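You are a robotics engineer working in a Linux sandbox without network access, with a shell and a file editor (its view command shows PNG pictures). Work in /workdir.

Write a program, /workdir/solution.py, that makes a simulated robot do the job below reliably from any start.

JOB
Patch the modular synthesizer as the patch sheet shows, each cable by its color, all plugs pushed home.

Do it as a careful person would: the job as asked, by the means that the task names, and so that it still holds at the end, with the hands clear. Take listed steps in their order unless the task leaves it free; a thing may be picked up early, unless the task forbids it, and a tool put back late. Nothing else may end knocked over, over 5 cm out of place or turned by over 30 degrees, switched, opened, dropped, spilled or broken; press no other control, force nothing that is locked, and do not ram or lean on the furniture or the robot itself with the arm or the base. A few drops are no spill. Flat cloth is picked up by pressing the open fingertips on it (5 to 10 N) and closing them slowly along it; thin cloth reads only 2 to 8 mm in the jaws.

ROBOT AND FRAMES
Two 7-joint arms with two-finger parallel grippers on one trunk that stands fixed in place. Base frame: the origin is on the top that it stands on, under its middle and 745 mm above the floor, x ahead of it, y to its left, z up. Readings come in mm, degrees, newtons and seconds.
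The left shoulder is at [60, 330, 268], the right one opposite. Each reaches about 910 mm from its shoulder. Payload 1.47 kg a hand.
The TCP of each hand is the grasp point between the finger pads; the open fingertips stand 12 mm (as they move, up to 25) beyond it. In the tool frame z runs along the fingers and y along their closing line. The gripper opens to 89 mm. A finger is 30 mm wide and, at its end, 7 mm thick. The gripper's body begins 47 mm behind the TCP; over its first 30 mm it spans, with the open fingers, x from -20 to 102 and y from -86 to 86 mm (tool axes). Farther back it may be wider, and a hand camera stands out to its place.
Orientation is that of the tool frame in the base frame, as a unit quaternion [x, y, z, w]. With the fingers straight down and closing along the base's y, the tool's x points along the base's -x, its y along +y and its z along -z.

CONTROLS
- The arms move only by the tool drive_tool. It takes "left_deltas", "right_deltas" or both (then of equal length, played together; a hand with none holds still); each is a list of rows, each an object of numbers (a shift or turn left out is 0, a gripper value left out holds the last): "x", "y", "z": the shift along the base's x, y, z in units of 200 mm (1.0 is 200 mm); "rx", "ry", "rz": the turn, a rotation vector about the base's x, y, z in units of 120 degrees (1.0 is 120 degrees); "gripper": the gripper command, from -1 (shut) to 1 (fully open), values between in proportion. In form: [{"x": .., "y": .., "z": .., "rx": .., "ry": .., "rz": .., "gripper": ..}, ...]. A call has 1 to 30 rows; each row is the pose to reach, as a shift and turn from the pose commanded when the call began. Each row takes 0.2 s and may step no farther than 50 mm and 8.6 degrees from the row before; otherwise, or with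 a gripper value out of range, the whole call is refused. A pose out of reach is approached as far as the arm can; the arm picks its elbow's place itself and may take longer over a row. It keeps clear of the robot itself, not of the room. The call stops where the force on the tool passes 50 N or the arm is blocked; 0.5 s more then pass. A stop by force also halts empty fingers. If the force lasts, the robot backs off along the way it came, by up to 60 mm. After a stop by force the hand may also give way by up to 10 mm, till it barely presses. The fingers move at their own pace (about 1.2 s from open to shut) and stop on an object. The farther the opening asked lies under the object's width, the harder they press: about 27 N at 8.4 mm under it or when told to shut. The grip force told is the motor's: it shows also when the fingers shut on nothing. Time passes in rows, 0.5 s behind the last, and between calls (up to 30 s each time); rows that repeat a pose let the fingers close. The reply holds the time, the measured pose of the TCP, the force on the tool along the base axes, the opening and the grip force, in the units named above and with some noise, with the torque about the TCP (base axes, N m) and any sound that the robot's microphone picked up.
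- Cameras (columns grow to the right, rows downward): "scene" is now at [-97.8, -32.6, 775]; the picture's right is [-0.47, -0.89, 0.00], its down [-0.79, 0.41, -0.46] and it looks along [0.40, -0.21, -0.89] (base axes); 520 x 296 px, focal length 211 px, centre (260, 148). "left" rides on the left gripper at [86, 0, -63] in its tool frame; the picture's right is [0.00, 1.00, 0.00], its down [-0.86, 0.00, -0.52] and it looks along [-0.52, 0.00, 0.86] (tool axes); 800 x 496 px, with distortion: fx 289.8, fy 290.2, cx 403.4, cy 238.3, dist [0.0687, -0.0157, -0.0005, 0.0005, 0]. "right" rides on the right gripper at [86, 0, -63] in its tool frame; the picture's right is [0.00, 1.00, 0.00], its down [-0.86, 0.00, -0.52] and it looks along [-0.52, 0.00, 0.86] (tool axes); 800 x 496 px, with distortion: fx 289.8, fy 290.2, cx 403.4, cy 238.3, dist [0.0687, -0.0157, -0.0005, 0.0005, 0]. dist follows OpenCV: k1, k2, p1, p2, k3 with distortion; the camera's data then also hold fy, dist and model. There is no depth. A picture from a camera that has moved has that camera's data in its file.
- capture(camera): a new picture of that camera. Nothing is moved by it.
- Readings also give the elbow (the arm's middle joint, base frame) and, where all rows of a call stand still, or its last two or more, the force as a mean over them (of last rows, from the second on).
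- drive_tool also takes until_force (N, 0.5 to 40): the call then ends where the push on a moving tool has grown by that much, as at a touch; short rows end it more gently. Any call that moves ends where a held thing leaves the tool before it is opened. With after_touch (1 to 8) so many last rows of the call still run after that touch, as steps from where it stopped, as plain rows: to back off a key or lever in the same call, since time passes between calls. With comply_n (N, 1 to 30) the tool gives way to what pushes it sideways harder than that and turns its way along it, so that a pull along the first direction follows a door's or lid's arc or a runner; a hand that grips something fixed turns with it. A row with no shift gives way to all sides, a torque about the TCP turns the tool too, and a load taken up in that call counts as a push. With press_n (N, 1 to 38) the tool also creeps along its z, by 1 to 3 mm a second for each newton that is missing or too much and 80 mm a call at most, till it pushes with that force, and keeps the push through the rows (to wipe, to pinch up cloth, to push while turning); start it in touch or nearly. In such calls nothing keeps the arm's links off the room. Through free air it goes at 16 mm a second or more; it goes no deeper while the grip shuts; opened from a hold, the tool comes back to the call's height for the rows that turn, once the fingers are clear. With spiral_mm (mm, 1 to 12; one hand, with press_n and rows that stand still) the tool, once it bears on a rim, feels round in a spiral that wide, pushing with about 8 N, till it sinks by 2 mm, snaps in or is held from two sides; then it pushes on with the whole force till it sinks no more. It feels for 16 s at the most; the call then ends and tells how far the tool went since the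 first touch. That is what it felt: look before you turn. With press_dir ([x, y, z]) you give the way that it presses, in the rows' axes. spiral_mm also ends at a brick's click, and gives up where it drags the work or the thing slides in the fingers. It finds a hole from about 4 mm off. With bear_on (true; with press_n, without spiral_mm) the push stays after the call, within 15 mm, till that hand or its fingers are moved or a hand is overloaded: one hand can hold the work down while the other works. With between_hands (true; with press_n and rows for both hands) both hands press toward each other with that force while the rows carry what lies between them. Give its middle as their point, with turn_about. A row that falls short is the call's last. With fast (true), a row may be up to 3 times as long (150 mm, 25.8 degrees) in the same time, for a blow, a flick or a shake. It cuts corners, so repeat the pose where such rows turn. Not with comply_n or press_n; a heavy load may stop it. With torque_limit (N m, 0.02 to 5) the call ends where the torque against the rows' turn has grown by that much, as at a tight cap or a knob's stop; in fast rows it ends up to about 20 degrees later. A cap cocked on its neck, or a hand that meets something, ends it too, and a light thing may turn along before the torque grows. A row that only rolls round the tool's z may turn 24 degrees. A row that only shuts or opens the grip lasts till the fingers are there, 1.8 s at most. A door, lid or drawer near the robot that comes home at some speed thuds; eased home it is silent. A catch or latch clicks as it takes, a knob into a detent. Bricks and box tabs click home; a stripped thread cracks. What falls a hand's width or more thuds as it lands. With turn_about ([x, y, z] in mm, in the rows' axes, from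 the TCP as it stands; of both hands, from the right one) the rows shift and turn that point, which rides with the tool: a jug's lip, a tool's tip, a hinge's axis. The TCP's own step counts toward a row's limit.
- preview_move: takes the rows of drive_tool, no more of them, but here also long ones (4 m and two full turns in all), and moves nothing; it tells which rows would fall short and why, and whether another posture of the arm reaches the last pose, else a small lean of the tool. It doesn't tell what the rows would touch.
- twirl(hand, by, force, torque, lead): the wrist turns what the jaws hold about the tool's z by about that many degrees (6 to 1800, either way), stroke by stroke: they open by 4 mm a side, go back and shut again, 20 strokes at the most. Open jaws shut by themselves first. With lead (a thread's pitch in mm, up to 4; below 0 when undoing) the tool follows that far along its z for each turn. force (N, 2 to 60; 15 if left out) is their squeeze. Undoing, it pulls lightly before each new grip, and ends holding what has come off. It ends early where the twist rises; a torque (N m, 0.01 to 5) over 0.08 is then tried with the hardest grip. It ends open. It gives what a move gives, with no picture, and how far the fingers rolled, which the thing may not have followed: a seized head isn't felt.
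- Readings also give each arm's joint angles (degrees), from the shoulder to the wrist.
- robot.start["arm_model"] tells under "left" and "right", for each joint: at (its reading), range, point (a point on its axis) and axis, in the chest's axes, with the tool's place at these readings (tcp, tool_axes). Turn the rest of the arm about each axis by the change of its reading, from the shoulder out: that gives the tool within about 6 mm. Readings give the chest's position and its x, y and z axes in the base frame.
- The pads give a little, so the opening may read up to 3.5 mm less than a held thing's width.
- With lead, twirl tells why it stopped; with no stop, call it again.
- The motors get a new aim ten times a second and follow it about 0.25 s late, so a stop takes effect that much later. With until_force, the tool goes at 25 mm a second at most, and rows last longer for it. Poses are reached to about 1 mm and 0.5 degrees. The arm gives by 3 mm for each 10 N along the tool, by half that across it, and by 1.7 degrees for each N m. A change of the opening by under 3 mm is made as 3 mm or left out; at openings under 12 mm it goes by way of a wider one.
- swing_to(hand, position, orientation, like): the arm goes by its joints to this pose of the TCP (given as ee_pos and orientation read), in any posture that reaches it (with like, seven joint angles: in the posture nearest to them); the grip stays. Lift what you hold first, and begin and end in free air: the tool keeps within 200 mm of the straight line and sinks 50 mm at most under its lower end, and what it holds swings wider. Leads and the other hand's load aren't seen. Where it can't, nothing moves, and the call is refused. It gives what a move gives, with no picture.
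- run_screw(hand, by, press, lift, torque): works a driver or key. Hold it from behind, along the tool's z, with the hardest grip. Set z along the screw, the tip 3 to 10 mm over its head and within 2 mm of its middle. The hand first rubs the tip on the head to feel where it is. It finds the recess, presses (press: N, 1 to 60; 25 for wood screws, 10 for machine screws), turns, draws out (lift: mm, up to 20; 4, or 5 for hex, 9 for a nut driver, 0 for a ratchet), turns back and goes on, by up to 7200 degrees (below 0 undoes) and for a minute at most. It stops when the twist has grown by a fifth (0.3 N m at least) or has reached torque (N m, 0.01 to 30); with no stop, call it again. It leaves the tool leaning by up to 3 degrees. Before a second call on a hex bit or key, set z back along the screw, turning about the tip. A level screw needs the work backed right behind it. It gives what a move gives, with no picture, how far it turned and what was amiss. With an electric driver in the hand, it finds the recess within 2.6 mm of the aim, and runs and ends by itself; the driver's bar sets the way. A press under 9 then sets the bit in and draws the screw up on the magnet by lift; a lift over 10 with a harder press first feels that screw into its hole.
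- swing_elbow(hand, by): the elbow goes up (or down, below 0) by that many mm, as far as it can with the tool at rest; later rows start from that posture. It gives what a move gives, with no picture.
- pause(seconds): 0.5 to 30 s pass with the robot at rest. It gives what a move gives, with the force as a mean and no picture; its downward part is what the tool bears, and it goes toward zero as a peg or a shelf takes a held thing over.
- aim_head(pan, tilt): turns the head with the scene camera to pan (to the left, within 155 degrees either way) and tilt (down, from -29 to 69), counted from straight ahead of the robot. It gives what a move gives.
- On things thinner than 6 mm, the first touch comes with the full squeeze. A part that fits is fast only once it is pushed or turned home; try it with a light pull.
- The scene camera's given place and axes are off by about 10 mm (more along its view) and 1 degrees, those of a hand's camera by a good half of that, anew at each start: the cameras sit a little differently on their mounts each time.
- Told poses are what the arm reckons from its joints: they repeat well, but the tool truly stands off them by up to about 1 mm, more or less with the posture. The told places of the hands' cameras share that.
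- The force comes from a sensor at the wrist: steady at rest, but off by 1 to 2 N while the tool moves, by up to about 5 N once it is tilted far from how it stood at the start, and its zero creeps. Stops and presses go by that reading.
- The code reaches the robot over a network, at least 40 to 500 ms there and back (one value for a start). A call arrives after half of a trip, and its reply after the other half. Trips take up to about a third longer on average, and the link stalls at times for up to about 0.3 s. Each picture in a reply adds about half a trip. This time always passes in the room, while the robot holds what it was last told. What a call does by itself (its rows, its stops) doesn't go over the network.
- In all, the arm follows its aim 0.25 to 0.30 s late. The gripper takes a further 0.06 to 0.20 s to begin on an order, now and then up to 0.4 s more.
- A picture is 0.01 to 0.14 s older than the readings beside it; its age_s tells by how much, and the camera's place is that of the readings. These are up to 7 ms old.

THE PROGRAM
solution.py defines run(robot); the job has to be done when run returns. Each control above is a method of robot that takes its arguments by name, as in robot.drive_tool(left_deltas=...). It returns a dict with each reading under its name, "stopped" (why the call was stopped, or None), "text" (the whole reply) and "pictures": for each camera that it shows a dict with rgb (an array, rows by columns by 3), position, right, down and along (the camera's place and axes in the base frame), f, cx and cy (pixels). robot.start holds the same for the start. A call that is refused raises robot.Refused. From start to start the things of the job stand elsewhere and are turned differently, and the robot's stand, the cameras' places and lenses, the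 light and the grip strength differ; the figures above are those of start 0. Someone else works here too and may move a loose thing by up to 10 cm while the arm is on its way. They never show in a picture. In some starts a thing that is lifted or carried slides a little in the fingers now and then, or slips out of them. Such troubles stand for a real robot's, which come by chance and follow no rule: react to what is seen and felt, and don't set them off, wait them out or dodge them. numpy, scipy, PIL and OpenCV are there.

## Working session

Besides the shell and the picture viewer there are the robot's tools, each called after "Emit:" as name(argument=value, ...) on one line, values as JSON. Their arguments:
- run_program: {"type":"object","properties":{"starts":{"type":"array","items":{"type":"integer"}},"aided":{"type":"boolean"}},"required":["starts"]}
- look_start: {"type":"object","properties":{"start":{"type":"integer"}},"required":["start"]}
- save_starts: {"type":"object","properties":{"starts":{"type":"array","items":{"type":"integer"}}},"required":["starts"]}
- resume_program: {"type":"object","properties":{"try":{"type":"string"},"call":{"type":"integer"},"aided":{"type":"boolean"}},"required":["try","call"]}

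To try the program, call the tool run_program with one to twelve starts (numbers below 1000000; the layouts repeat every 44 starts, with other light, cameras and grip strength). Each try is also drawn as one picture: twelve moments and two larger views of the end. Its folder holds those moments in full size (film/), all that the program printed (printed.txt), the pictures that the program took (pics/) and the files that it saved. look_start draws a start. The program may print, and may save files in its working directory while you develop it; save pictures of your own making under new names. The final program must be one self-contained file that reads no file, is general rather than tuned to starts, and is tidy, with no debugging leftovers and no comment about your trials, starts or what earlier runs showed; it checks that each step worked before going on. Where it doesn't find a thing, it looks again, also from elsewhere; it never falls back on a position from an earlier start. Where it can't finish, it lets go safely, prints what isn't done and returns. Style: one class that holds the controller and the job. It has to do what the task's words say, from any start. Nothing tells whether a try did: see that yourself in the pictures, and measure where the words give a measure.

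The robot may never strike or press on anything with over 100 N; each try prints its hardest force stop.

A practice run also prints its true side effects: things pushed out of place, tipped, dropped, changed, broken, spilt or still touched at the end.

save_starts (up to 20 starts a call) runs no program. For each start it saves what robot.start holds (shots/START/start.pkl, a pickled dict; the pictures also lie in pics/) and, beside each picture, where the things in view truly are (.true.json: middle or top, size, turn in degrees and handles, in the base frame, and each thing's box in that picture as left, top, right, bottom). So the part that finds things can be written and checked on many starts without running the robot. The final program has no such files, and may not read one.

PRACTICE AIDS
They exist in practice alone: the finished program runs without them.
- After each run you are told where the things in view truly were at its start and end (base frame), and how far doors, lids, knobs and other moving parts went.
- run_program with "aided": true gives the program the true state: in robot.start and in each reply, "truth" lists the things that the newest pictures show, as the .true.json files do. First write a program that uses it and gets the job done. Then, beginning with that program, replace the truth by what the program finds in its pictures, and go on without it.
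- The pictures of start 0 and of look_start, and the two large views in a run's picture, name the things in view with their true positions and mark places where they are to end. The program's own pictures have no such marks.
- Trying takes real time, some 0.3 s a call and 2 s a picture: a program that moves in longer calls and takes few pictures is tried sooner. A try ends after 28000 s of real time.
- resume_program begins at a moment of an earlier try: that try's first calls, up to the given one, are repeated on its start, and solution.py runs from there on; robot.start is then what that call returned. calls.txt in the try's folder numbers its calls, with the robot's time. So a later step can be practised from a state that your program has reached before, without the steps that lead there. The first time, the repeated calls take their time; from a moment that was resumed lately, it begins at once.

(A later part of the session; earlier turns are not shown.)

```bash
cd /workdir && wc -l dev/core.py && sed -n 1,520p dev/core.py
```

```text
1494 dev/core.py
"""Patch a modular synthesizer as its patch sheet shows.

The left hand's camera reads the sheet; the right hand does the rest. It takes a plug
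with the fingers leaning far over, so that the plug can be stood upright, lifts the cable
till it hangs free, and lays the other plug down where that one can be taken in turn.
Both pins are first set lightly into their jacks, so that the first can be drawn out
again if the second is out of reach; then each plug is pushed home by its boot. At the
end every plug is looked at again, and loops that hang against the arm are lifted away.

Lengths are in mm, angles in degrees. A hand's pose is (x, y, z, yaw, tilt, roll): yaw
is the bearing of its camera side, and tilt leans the wrist toward that side. A plug is
given by the middle of its barrel's front face and by its axis toward the tip.
"""
from collections import Counter, namedtuple
from contextlib import suppress
from itertools import product
from types import SimpleNamespace

import cv2
import numpy as np
from scipy.ndimage import gaussian_filter
from scipy.optimize import least_squares
from scipy.spatial.transform import Rotation

UP = np.array([0.0, 0.0, 1.0])

# The panel, from the middle of its long row of jacks: x toward the knobs, y to the left.
JACK_NAMES = ("CLOCK GATE", "CLOCK RESET", "WOBBLE SINE", "WOBBLE SQUARE", "OSCILLATOR PITCH",
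              "OSCILLATOR RAMP", "FILTER IN", "FILTER OUT", "ENVELOPE GATE", "ENVELOPE OUT",
              "AMPLIFIER IN", "AMPLIFIER OUT", "OSCILLATOR PULSE", "FILTER SWEEP",
              "AMPLIFIER LEVEL")
JACKS = np.array([(176 - 32 * k) * 1j for k in range(12)] + [-44 + 32j, -44 - 32j, -44 - 160j])
KNOBS = 52 + 1j * np.arange(-160, 161, 64)
CASE_FRONT, CASE_BACK, CASE_SIDE, PANEL_SIDE = -80, 95, 204, 192
BOARD_FRONT, BOARD_BACK, BOARD_RIGHT, BOARD_LEFT = -102, 167, -367, 433
BOARD_Z, PANEL_Z, CHEEK_Z, KNOB_Z = 9.0, 54.8, 58.0, 67.0

# The middles of the areas in which the sheet and the panel are sought, and how far the sheet leans back.
SHEET_AREA, PANEL_AREA, SHEET_LEAN = (565, -220, 156), (260, -300, PANEL_Z), 30.0

# A plug and its cable.
PIN, BARREL, BOOT, RADIUS = 14.0, 26.0, 10.0, 5.0
PIN_RADIUS, CABLE = 1.75, 340.0
UNSEATED, FIRM_PUSH = 5.0, 41.0
# Per colour: lowest and highest hue, and the saturation at which it counts half.
COLOURS = {"red": (-17, 8, 0.42), "yellow": (42, 78, 0.5), "green": (105, 175, 0.35),
           "blue": (203, 238, 0.48), "pink": (-108, -17, 0.28)}

# The hand.
FULL_OPENING, PLUG_OPENING = 88.7, 19.0
PAD_HALF_WIDTH, PAD_END = 16.0, 25.0
WRIST_BACK, WRIST_ASIDE, WRIST_NEAREST = 247.0, 76.0, 150.0
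TRAVEL_Z, SWING_Z, HANG_Z = 185.0, 420.0, 505.0
FOOT_RADIUS, NEAREST_REACH, UPRIGHT_REACH = 80.0, 115.0, 470.0

# A grasp: the angle between the fingers and the plug, the TCP's way behind the barrel's
# front, by how much the closing jaws turn the plug, whether the camera is on the cable's
# side, and how far above the plug's underside the fingertips may come to rest.
Grasp = namedtuple("Grasp", "lean back skew flip spare", defaults=(0, False, 3.0))
PATCHING_GRASPS = ([Grasp(30, 30), Grasp(40, 29)]
                   + [Grasp(*how, skew) for how in ((30, 30), (40, 29)) for skew in (16, -16)]
                   + [Grasp(48, 26, skew) for skew in (0, 16, -16)])
CARRYING_GRASPS = [Grasp(lean, 14, 0, flip, spare) for lean, spare in ((90, 3), (70, 3), (110, 3), (90, 4))
                   for flip in (False, True)]


def unit(vector):
    return vector / np.linalg.norm(vector, axis=-1, keepdims=True)


def wrap(angle):
    return (angle + 180) % 360 - 180


def bearing(vector):
    return np.degrees(np.arctan2(vector[1], vector[0]))


def turn(yaw, tilt=0.0, roll=0.0):
    return Rotation.from_euler("ZYX", [yaw, tilt, roll], degrees=True).as_matrix()


def tool_axes(pose):
    return turn(*pose[3:]) * [1, -1, -1]


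def make_pose(point, yaw, tilt):
    return np.array([*point, yaw, tilt, 0.0])


def raised(pose, by):
    return pose + [0, 0, by, 0, 0, 0]


def drawn_back(pose, by):
    """The pose shifted level toward its camera's side."""
    return pose + [*(by * turn(pose[3])[:, 0]), 0, 0, 0]


def plane(origin, yaw=0.0, tilt=0.0):
    return SimpleNamespace(origin=np.array(origin, float), axes=turn(yaw, tilt), yaw=yaw)


def on_plane(frame, spots, height=0.0):
    """Points in space for spots (x + iy) of a plane."""
    spots = np.asarray(spots)
    local = np.stack([spots.real, spots.imag, np.full(spots.shape, height)], -1)
    return frame.origin + local @ frame.axes.T


def in_plane(frame, points):
    local = (points - frame.origin) @ frame.axes
    return local[..., 0] + 1j * local[..., 1]


def lattice(half_x, half_y, step):
    return (np.arange(-half_x, half_x + step / 2, step)[:, None]
            + 1j * np.arange(-half_y, half_y + step / 2, step))


def barrel_middle(plug):
    return plug.front - BARREL / 2 * plug.axis


def boot_end(plug):
    return plug.front - (BARREL + BOOT) * plug.axis


def pitch(plug):
    return np.degrees(np.arcsin(-plug.axis[2]))


def swung(plug, yaw, tilt=0.0):
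    """The plug turned about the middle of its barrel."""
    axis = turn(bearing(plug.axis) + yaw, pitch(plug) + tilt)[:, 0]
    return SimpleNamespace(**{**vars(plug), "front": barrel_middle(plug) + BARREL / 2 * axis, "axis": axis})


def reversed_ends(plug):
    """The front and axis of a plug that fills the same place the other way round."""
    return plug.front - 30 * plug.axis, -plug.axis


def underside(plug):
    """The height of the plug's lowest point."""
    return min(plug.front[2] + min(0, -BARREL * plug.axis[2]) - RADIUS * np.hypot(*plug.axis[:2]),
               plug.front[2] + PIN * plug.axis[2] - PIN_RADIUS)


def pad_reach(angle):
    """How far the pads reach from the TCP in a direction at that angle to the fingers."""
    return PAD_END * abs(np.cos(np.radians(angle))) + PAD_HALF_WIDTH * abs(np.sin(np.radians(angle)))


def drawn_round(way, side, floor):
    """How a plug ends up whose cable is laid out on that floor, that way and then to that side.

    Gives the shift from where its tip was set down to its barrel's middle, and its cable's way.
    """
    along, aside, twist = (11, 4, 8) if floor == PANEL_Z else (17, 25, 26)
    return way * (along + 1j * aside * side), way * np.exp(1j * np.radians(twist * side))


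def hand_shell(opening):
    """Points on the outside of the gripper and its camera, in the tool frame."""
    inner = opening / 2
    boxes = [(-16, 16, inner, inner + 7, -15, PAD_END), (-10, 10, inner, inner + 12, -15, 10),
             (-8, 8, inner, inner + 20, -25, -15), (-8, 8, inner, inner + 36, -35, -26),
             (-8, 8, inner, inner + 53, -60, -37), (-18, 30, 0, 52, -110, -50),
             (-38, 38, 0, 45, -200, -140), (-58, -18, 0, 15, -130, -85),
             (74, 96, 0, 20, -105, -71), (96, 112, 0, 20, -105, -88)]
    half = np.concatenate([
        np.stack(np.meshgrid(*[np.linspace(low, high, 2 + int((high - low) // 9))
                               for low, high in np.reshape(box, (3, 2))]), -1).reshape(-1, 3)
        for box in boxes])
    return np.concatenate([half, half * [1, -1, 1]])


def project(view, points):
    local = (points - view.place) @ view.axes
    depth = np.maximum(local[..., 2], 1e-3)
    x, y = local[..., 0] / depth, local[..., 1] / depth
    k1, k2, p1, p2, k3 = view.dist
    r = np.minimum(x * x + y * y, 3.0)
    gain = 1 + r * (k1 + r * (k2 + r * k3))
    xy = np.clip(x * y, -2, 2)
    bent = np.stack([x * gain + 2 * p1 * xy + p2 * (r + 2 * np.minimum(x * x, r)),
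                     y * gain + 2 * p2 * xy + p1 * (r + 2 * np.minimum(y * y, r))], -1)
    return np.clip(bent * view.focal + view.centre, -9999, 9999)


def sample(view, image, points):
    """The image's values at a 2-D array of points; NaN where they aren't in view."""
    return cv2.remap(image, project(view, points).astype(np.float32), None, cv2.INTER_LINEAR,
                     borderMode=cv2.BORDER_CONSTANT, borderValue=(np.nan,) * 3)


def balanced(view):
    """The picture without its colour cast."""
    return cv2.GaussianBlur(view.rgb / view.white.astype(np.float32), (0, 0), 0.6)


def hue_margin(hue, colour):
    """How far the hue lies within the colour's range."""
    low, high, _ = COLOURS[colour]
    return (high - low) / 2 - abs(wrap(hue - (low + high) / 2))


def stain(view, colour):
    """How much each pixel is of that colour (0 to 1); NaN behind the fingers."""
    if colour not in view.stains:
        hue, saturation, value = cv2.split(cv2.cvtColor(balanced(view), cv2.COLOR_RGB2HSV))
        glare = np.clip((view.rgb.max(2) - 238) / 14, 0, 1)
        share = (np.clip(0.5 + (hue_margin(hue, colour) + 9 * glare) / 4, 0, 1)
                 * np.clip(0.5 + (saturation - COLOURS[colour][2] * (1 - 0.28 * glare)) / 0.3, 0, 1)
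                 * np.clip((saturation * value - 8) / 10, 0, 1))
        strength = share * saturation * value
        share *= np.clip(2.2 * strength / (cv2.dilate(strength, np.ones((5, 5))) + 1e-3) - 0.55, 0, 1)
        view.stains[colour] = np.where(view.hidden, np.nan, share).astype(np.float32)
    return view.stains[colour]


def vividness(view, but=None):
    """Where the view shows any strong colour but the one given; NaN behind the fingers."""
    image = balanced(view)
    vivid = np.ptp(image, axis=2) / (image.max(2) + 30) > 0.27
    if but:
        vivid &= cv2.dilate(np.nan_to_num(stain(view, but)), np.ones((5, 5))) < 0.3
    return np.where(view.hidden, np.nan, vivid).astype(np.float32)


def peaks(score, spots, floor, apart):
    """The spots of the score's local maxima, between the lattice's points."""
    def between(before, here, after):
        return (before - after) / (2 * (before - 2 * here + after) - 1e-9)

    top = (score == cv2.dilate(score, np.ones((apart, apart)))) & (score > floor)
    step = (spots[1, 0] - spots[0, 0]).real
    return np.array([spots[i, j] + step * (between(*score[i - 1:i + 2, j])
                                           + 1j * between(*score[i, j - 1:j + 2]))
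                     for i, j in np.argwhere(top[1:-1, 1:-1]) + 1], complex)


def find_rings(view, frame, spots):
    """Empty jacks: flat rings with a dark hole."""
    step = (spots[1, 0] - spots[0, 0]).real
    radius = abs(lattice(8.0, 8.0, step))
    inside = (radius < 8.3).astype(np.float32)
    blur = np.clip(0.8 * np.linalg.norm(frame.origin - view.place) / view.focal[0], 0.35, 0.8)
    shapes = [inside] + [cv2.GaussianBlur((radius < r) * 1.0, (0, 0), blur / step) * inside
                         for r in (6.0, 2.1)]
    basis, upper = np.linalg.qr(np.reshape(shapes, (3, -1)).T)
    basis = (basis * np.sign(np.diag(upper))).T.reshape(3, *radius.shape).astype(np.float32)
    image = np.nan_to_num(sample(view, view.rgb.mean(2), on_plane(frame, spots)) - 100)
    level, ring, hole = (cv2.filter2D(image, -1, kernel) for kernel in basis)
    spread = abs(cv2.filter2D(image * image, -1, inside) - level ** 2) + 4 * inside.sum()
    explained = (ring ** 2 + hole ** 2) / spread * (hole < -0.1 * abs(ring))
    return peaks(explained, spots, 0.6, len(radius) // 2)


def find_dots(view, frame, spots):
    """The coloured dots of the sheet's diagram."""
    radius = abs(lattice(13.0, 13.0, (spots[1, 0] - spots[0, 0]).real))
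    disc, around = radius < 6, (radius > 10) & (radius < 13)
    saturation = np.ptp(view.rgb, axis=2) / (view.rgb.max(2) + 20)
    image = np.nan_to_num(sample(view, saturation, on_plane(frame, spots)))
    score = cv2.filter2D(image, -1, (disc / disc.sum() - around / around.sum()).astype(np.float32))
    return peaks(score, spots, 0.13, len(radius))


def match_layout(view, frame, marks, slack, within):
    """Lay the panel's pattern of jacks and stripes over marks seen in a plane.

    Its scale may be off by the slack, and its middle lies within that way of the origin.
    The layout is `gain * JACKS + shift`; `found` maps jacks to their marks.
    """
    first, second = np.triu_indices(len(marks), 1)
    one, other = np.nonzero(abs(JACKS[:, None] - JACKS) > 60)
    gain = (marks[first] - marks[second])[:, None] / (JACKS[one] - JACKS[other])
    shift = marks[first][:, None] - gain * JACKS[one]
    likely = (abs(np.log(abs(gain))) < slack) & (abs(np.angle(gain)) < 0.6) & (abs(shift) < within)
    gain, shift = gain[likely][:20000, None], shift[likely][:20000, None]
    if not len(gain):
        return None
    gaps = abs((gain * JACKS + shift)[..., None] - marks)
    hits = np.clip(1.5 - gaps.min(2) / 4, 0, 1).sum(1)
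    seams = (np.arange(-60, 80, 20)[:, None] + 1j * np.arange(128, -129, -64)).ravel()
    shade = np.log(view.rgb.mean(2) + 10)
    left, right = (sample(view, shade, on_plane(frame, gain * (seams + side) + shift))
                   for side in (7j, -7j))
    contrast = (right - left) * np.tile([2, -2, 2, -2, 2], 7)
    stripes = np.nan_to_num(np.clip(contrast, -1, 1)).mean(1)
    best = (hits + 8 * stripes).argmax()
    found = {k: marks[gap.argmin()] for k, gap in enumerate(gaps[best]) if gap.min() < 5}
    if len(found) < 4 or stripes[best] < 0.3:
        return None
    gain, shift = np.polyfit(JACKS[list(found)], list(found.values()), 1)
    return SimpleNamespace(gain=gain, shift=shift, found=found, frame=frame,
                           score=hits[best] + 8 * stripes[best])


def colour_cast(view, layout):
    """The colour of the light modules, which stands for white."""
    spots = lattice(12, 24, 4).ravel() + 26 + 1j * np.array([[96], [-32], [-160]])
    points = on_plane(layout.frame, layout.gain * spots + layout.shift)
    colours = sample(view, view.rgb, points).reshape(-1, 3)
    colours = colours[np.isfinite(colours).all(1)] + 1
    return np.median(colours / colours.mean(1, keepdims=True), 0)


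def outline_gap(view, pixels, front, axis, with_cable):
    """How far the pixels lie outside the plug's outline."""
    across = unit(np.cross(axis, front - view.place))
    angles = np.linspace(0, 2 * np.pi, 12, endpoint=False)[:, None]
    ring = np.cos(angles) * across + np.sin(angles) * np.cross(axis, across)
    parts = [((0, RADIUS), (BARREL, RADIUS)), ((BARREL, 4.0), (BARREL + BOOT, 2.7))]
    if with_cable:
        parts.append(((BARREL + BOOT, 2.0), (BARREL + BOOT + 12, 2.0)))
    gaps = []
    for part in parts:
        corners = project(view, np.concatenate([front - back * axis + r * ring for back, r in part]))
        hull = corners[cv2.convexHull(corners.astype(np.float32), returnPoints=False)[:, 0]]
        edges = np.roll(hull, -1, 0) - hull
        normals = edges[:, ::-1] * [1, -1] / (np.linalg.norm(edges, axis=1, keepdims=True) + 1e-9)
        gaps.append((pixels @ normals.T - (hull * normals).sum(1)).max(1))
    return np.min(gaps, 0)


def plug_window(view, colour, front, axis, margin):
    """The visible pixels on and round a plug, their stain, and the plug's visible share."""
    ends = project(view, np.array([front, front - (BARREL + BOOT) * axis]))
    scale = view.focal[0] / np.linalg.norm(front - view.place)
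    reach = min((RADIUS + margin) * scale * 1.6, 80)
    image = stain(view, colour)
    if (ends < 0).any() or (ends >= image.shape[::-1]).any():
        return None
    low = np.maximum(ends.min(0) - reach, 0).astype(int)
    high = np.minimum(ends.max(0) + reach, image.shape[::-1]).astype(int)
    pixels = np.stack(np.meshgrid(*map(np.arange, low, high)), -1).reshape(-1, 2)
    values = image[pixels[:, 1], pixels[:, 0]]
    gap = outline_gap(view, pixels, front, axis, False)
    behind = (pixels - ends[1]) @ unit(ends[1] - ends[0] + 1e-6) > 0
    keep = (gap < margin * scale) & np.isfinite(values) & ~(behind & (gap > 0))
    if keep[gap < 0].sum() < max(0.7 * (gap < 0).sum(), 20):
        return None
    return SimpleNamespace(view=view, pixels=pixels[keep], values=values[keep], gap=gap[keep])


def fit_plug(views, colour, front, axis, sigma, upward=UP):
    """Fit the plug's outline to its colour in the views.

    `sigma` tells how far it may be off: along, aside, upward, and its axis aside and upward.
    """
    aside = unit(np.cross(upward, axis))
    basis = np.array([axis, aside, np.cross(axis, aside)])

    def posed(change):
        return front + change[:3] @ basis, unit(axis + np.radians(change[3:]) @ basis[1:])

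    def misfit(change, windows, softness):
        gaps = [outline_gap(w.view, w.pixels, *posed(change), True) for w in windows]
        return np.concatenate([0.3 * (0.5 - 0.5 * np.tanh(gap / softness) - w.values)
                               for gap, w in zip(gaps, windows)] + [change / sigma])

    def windows_at(change, margin):
        return [w for view in views if (w := plug_window(view, colour, *posed(change), margin))]

    change = np.zeros(5)
    for margin, softness in ((9, 2.5), (4, 1.2)):
        change = change + least_squares(
            lambda step, *args: misfit(change + step - 1, *args), np.ones(5), diff_step=0.02,
            args=(windows_at(change, margin), softness), max_nfev=12, xtol=3e-3).x - 1
    parts = [(w.values[w.gap < -0.7], w.values[w.gap > 1]) for w in windows_at(change, 3.5)]
    qualities = [(inside.mean() - outside.mean()) / max(np.percentile(inside, 85), 0.6)
                 for inside, outside in parts if inside.size and outside.size]
    front, axis = posed(change)
    return SimpleNamespace(colour=colour, front=front, axis=axis, views=len(qualities),
                           quality=np.mean(qualities) if qualities else 0.0)


def settle(views, plug):
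    """The plug as lying flat on what is under it, if the views agree with that."""
    flat = swung(plug, 0, -pitch(plug))
    floor = PANEL_Z if flat.front[2] > 40 else BOARD_Z if flat.front[2] > 9.5 else 0
    if abs(pitch(plug)) > 14 or abs(flat.front[2] - RADIUS - floor) > 4:
        return plug
    flat.front[2] = floor + RADIUS
    flat = fit_plug(views, plug.colour, flat.front, flat.axis, [6, 6, 0.03, 10, 0.1])
    return flat if flat.quality > plug.quality - 0.04 else plug


def see_pin(views, front, axis, earlier):
    """Compare the pin of a plug that rides with the camera to the plug given, as of the last view.

    Its outline stays in place while the background changes. Gives how far it lies ahead and to
    the picture's right, and how far its tip leans toward the camera, which shows in its length;
    that is None if the tip isn't made out. Sideways it is sought near where earlier pins lay.
    """
    def edges(order):
        slopes = gaussian_filter(np.log(strips + 15), (0, 3, 2.5, 0), order)
        return np.minimum(np.linalg.norm(slopes, axis=3), 0.1)

    along, across = np.arange(-12, 30, 0.125), np.arange(-6, 6.1, 0.125)
    sight = unit(front - views[-1].place)
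    slant = sight @ axis / np.linalg.norm(np.cross(sight, axis))
    points = front + along[:, None, None] * axis + np.outer(across, unit(np.cross(sight, axis)))
    strips = np.nan_to_num([sample(views[-1], view.rgb / view.white, points) for view in views])
    chroma = np.ptp(strips, axis=3) / (strips.max(3) + 8)
    ends, flanks = edges((0, 1, 0, 0)), edges((0, 0, 1, 0))
    shaft = (np.sqrt(np.roll(flanks, 13, 2) * np.roll(flanks, -13, 2)) * (chroma < 0.55)).mean(0)
    likely = np.exp(-((across - np.median(earlier)) / 3) ** 2) if earlier else 1
    k = np.argmax(shaft[(along > 5) & (along < 12)].mean(0) * likely * (abs(across) < 2.9))
    fading = gaussian_filter(np.median(chroma[..., k - 5:k + 6].mean(2), 0), 4, order=1)
    ahead = along[np.argmin(fading * (abs(along - RADIUS * slant) < 9))] - RADIUS * slant
    cap = ends[..., k - 4:k + 5].mean(2) - 0.7 * np.minimum(ends[..., k - 24], ends[..., k + 24])
    cap *= (cap > 0) & (gaussian_filter((chroma[..., k] > 0.55) * 1.0, (0, 6)) < 0.05)
    ending = np.correlate(shaft[:, k], np.repeat([0, 1, 0, -1, 0], [8, 22, 14, 22, 15]) / 22, "same")
    leans = np.degrees((along - ahead - PIN - 0.1) / (RADIUS + PIN * slant + 2.3))
    score = (cap.mean(0) + ending) * (abs(leans) < 25)
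    return ahead, across[k], leans[score.argmax()] if score.max() > 0.04 else None


def plug_guesses(views, colour, middle):
    """Where the views agree on something of a lying plug's colour and shape; best first."""
    spots, patch = lattice(210, 330, 1.5), lattice(30, 30, 1.5)
    kernels = []
    for yaw in range(0, 360, 15):
        local = patch * np.exp(-1j * np.radians(yaw))
        back, aside = 14 - local.real, abs(local.imag)
        radius = np.interp(back, [-1, 0, BARREL, BARREL + 1, BARREL + BOOT, 42], [0, 5, 5, 4, 2.5, 2])
        inside = (aside < radius) & (back < 42)
        around = ~inside & (aside < radius + 5) & (back > -7) & (back < BARREL + BOOT)
        kernels.append((yaw, (inside / inside.sum() - around / around.sum()).astype(np.float32)))
    guesses = []
    for height in (RADIUS, BOARD_Z + RADIUS, 25, 36, 48, PANEL_Z + RADIUS):
        level = plane([*middle[:2], height])
        layers = np.array([sample(view, stain(view, colour), on_plane(level, spots)) for view in views])
        seen = np.isfinite(layers).sum(0)
        image = (np.nansum(layers, 0) / np.maximum(seen, 2)).astype(np.float32)
        scores = np.array([cv2.filter2D(image, -1, kernel) for _, kernel in kernels])
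        score = scores.max(0)
        for i, j in np.argwhere((score == cv2.dilate(score, np.ones((7, 7)))) & (score > 0.36)):
            axis = turn(kernels[scores[:, i, j].argmax()][0])[:, 0]
            guesses.append((score[i, j], on_plane(level, spots[i, j]) + 14 * axis, axis))
    return [guess[1:] for guess in sorted(guesses, key=lambda guess: -guess[0])]


class Patcher:
    """Drives the robot through the job. A step that goes wrong raises RuntimeError."""

    def __init__(self, robot):
        self.robot = robot
        self.reading = robot.start
        self.yaw = {"left": -180.0, "right": -180.0}
        self.shoulder = (np.array(robot.start["chest position"])
                         + robot.start["arm_model"]["right"]["point"][0])
        self.mount = {"left": np.zeros(6), "right": np.zeros(6)}
        self.white = {"left": np.ones(3), "right": np.ones(3)}
        self.shell = hand_shell(PLUG_OPENING)
        self.sheet = None
        self.panel = None
        self.patch = {}
        self.plugged = {}
        self.snapped = set()
        self.home = set()
        self.vain_pushes = Counter()
        self.balks = Counter()
        self.rakes = Counter()
        self.last_seen = {}
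        self.rests = {}
        self.missed = []
        self.poor_stations = []
        self.held = None
        self.off_centre = []

    # ---- the arms

    def pose(self, hand="right"):
        axes = Rotation.from_quat(self.reading[hand + "_orientation"]).as_matrix()
        angles = Rotation.from_matrix(axes * [1, -1, -1]).as_euler("ZYX", degrees=True)
        angles[0] = self.yaw[hand] + wrap(angles[0] - self.yaw[hand])
        return np.array([*self.reading[hand + "_ee_pos"], *angles])

    def force(self):
        return np.array(self.reading["right_contact_force"])

    def drive(self, rows, hand="right", **options):
        self.reading = self.robot.drive_tool(**{hand + "_deltas": rows}, **options)
        return self.reading

    def rows(self, poses, hand="right"):
        here = self.pose(hand)
        rows, twist = [], np.zeros(3)
        for pose in poses:
            short = Rotation.from_matrix(tool_axes(pose) @ tool_axes(here).T).as_rotvec(degrees=True)
            twist = min(short, short - 360 * unit(short + 1e-9), key=lambda way: np.linalg.norm(way - twist))
            values = np.concatenate([(pose[:3] - here[:3]) / 200, twist / 120])
            rows.append(dict(zip(("x", "y", "z", "rx", "ry", "rz"), values.tolist())))
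        return rows

    def path(self, goals, stride, sweep, hand="right"):
        poses = [self.pose(hand)]
        for goal in goals:
            way = goal - poses[-1]
            count = max(np.linalg.norm(way[:3]) / stride, np.linalg.norm(way[3:]) / sweep, 1)
            poses += list(np.linspace(poses[-1], goal, int(np.ceil(count)) + 1)[1:])
        return poses[1:]

    def move(self, *goals, hand="right", stride=40.0, tolerance=4.0, **options):
        """Go through the poses in free air and make sure of having arrived."""
        poses = self.path(goals, stride, 7.5, hand)
        for first in range(0, len(poses), 22):
            leg = poses[first:first + 22]
            start = self.pose(hand)
            stopped = self.drive(self.rows(leg, hand), hand, **options)["stopped"]
            reached = self.reading[hand + "_ee_pos"]
            passed = [start, *leg] if stopped else leg[-1:]
            self.yaw[hand] = min(passed, key=lambda pose: np.linalg.norm(pose[:3] - reached))[3]
            miss = abs(self.pose(hand) - leg[-1]).max()
            if stopped or miss > (tolerance if leg[-1] is poses[-1] else 6):
```

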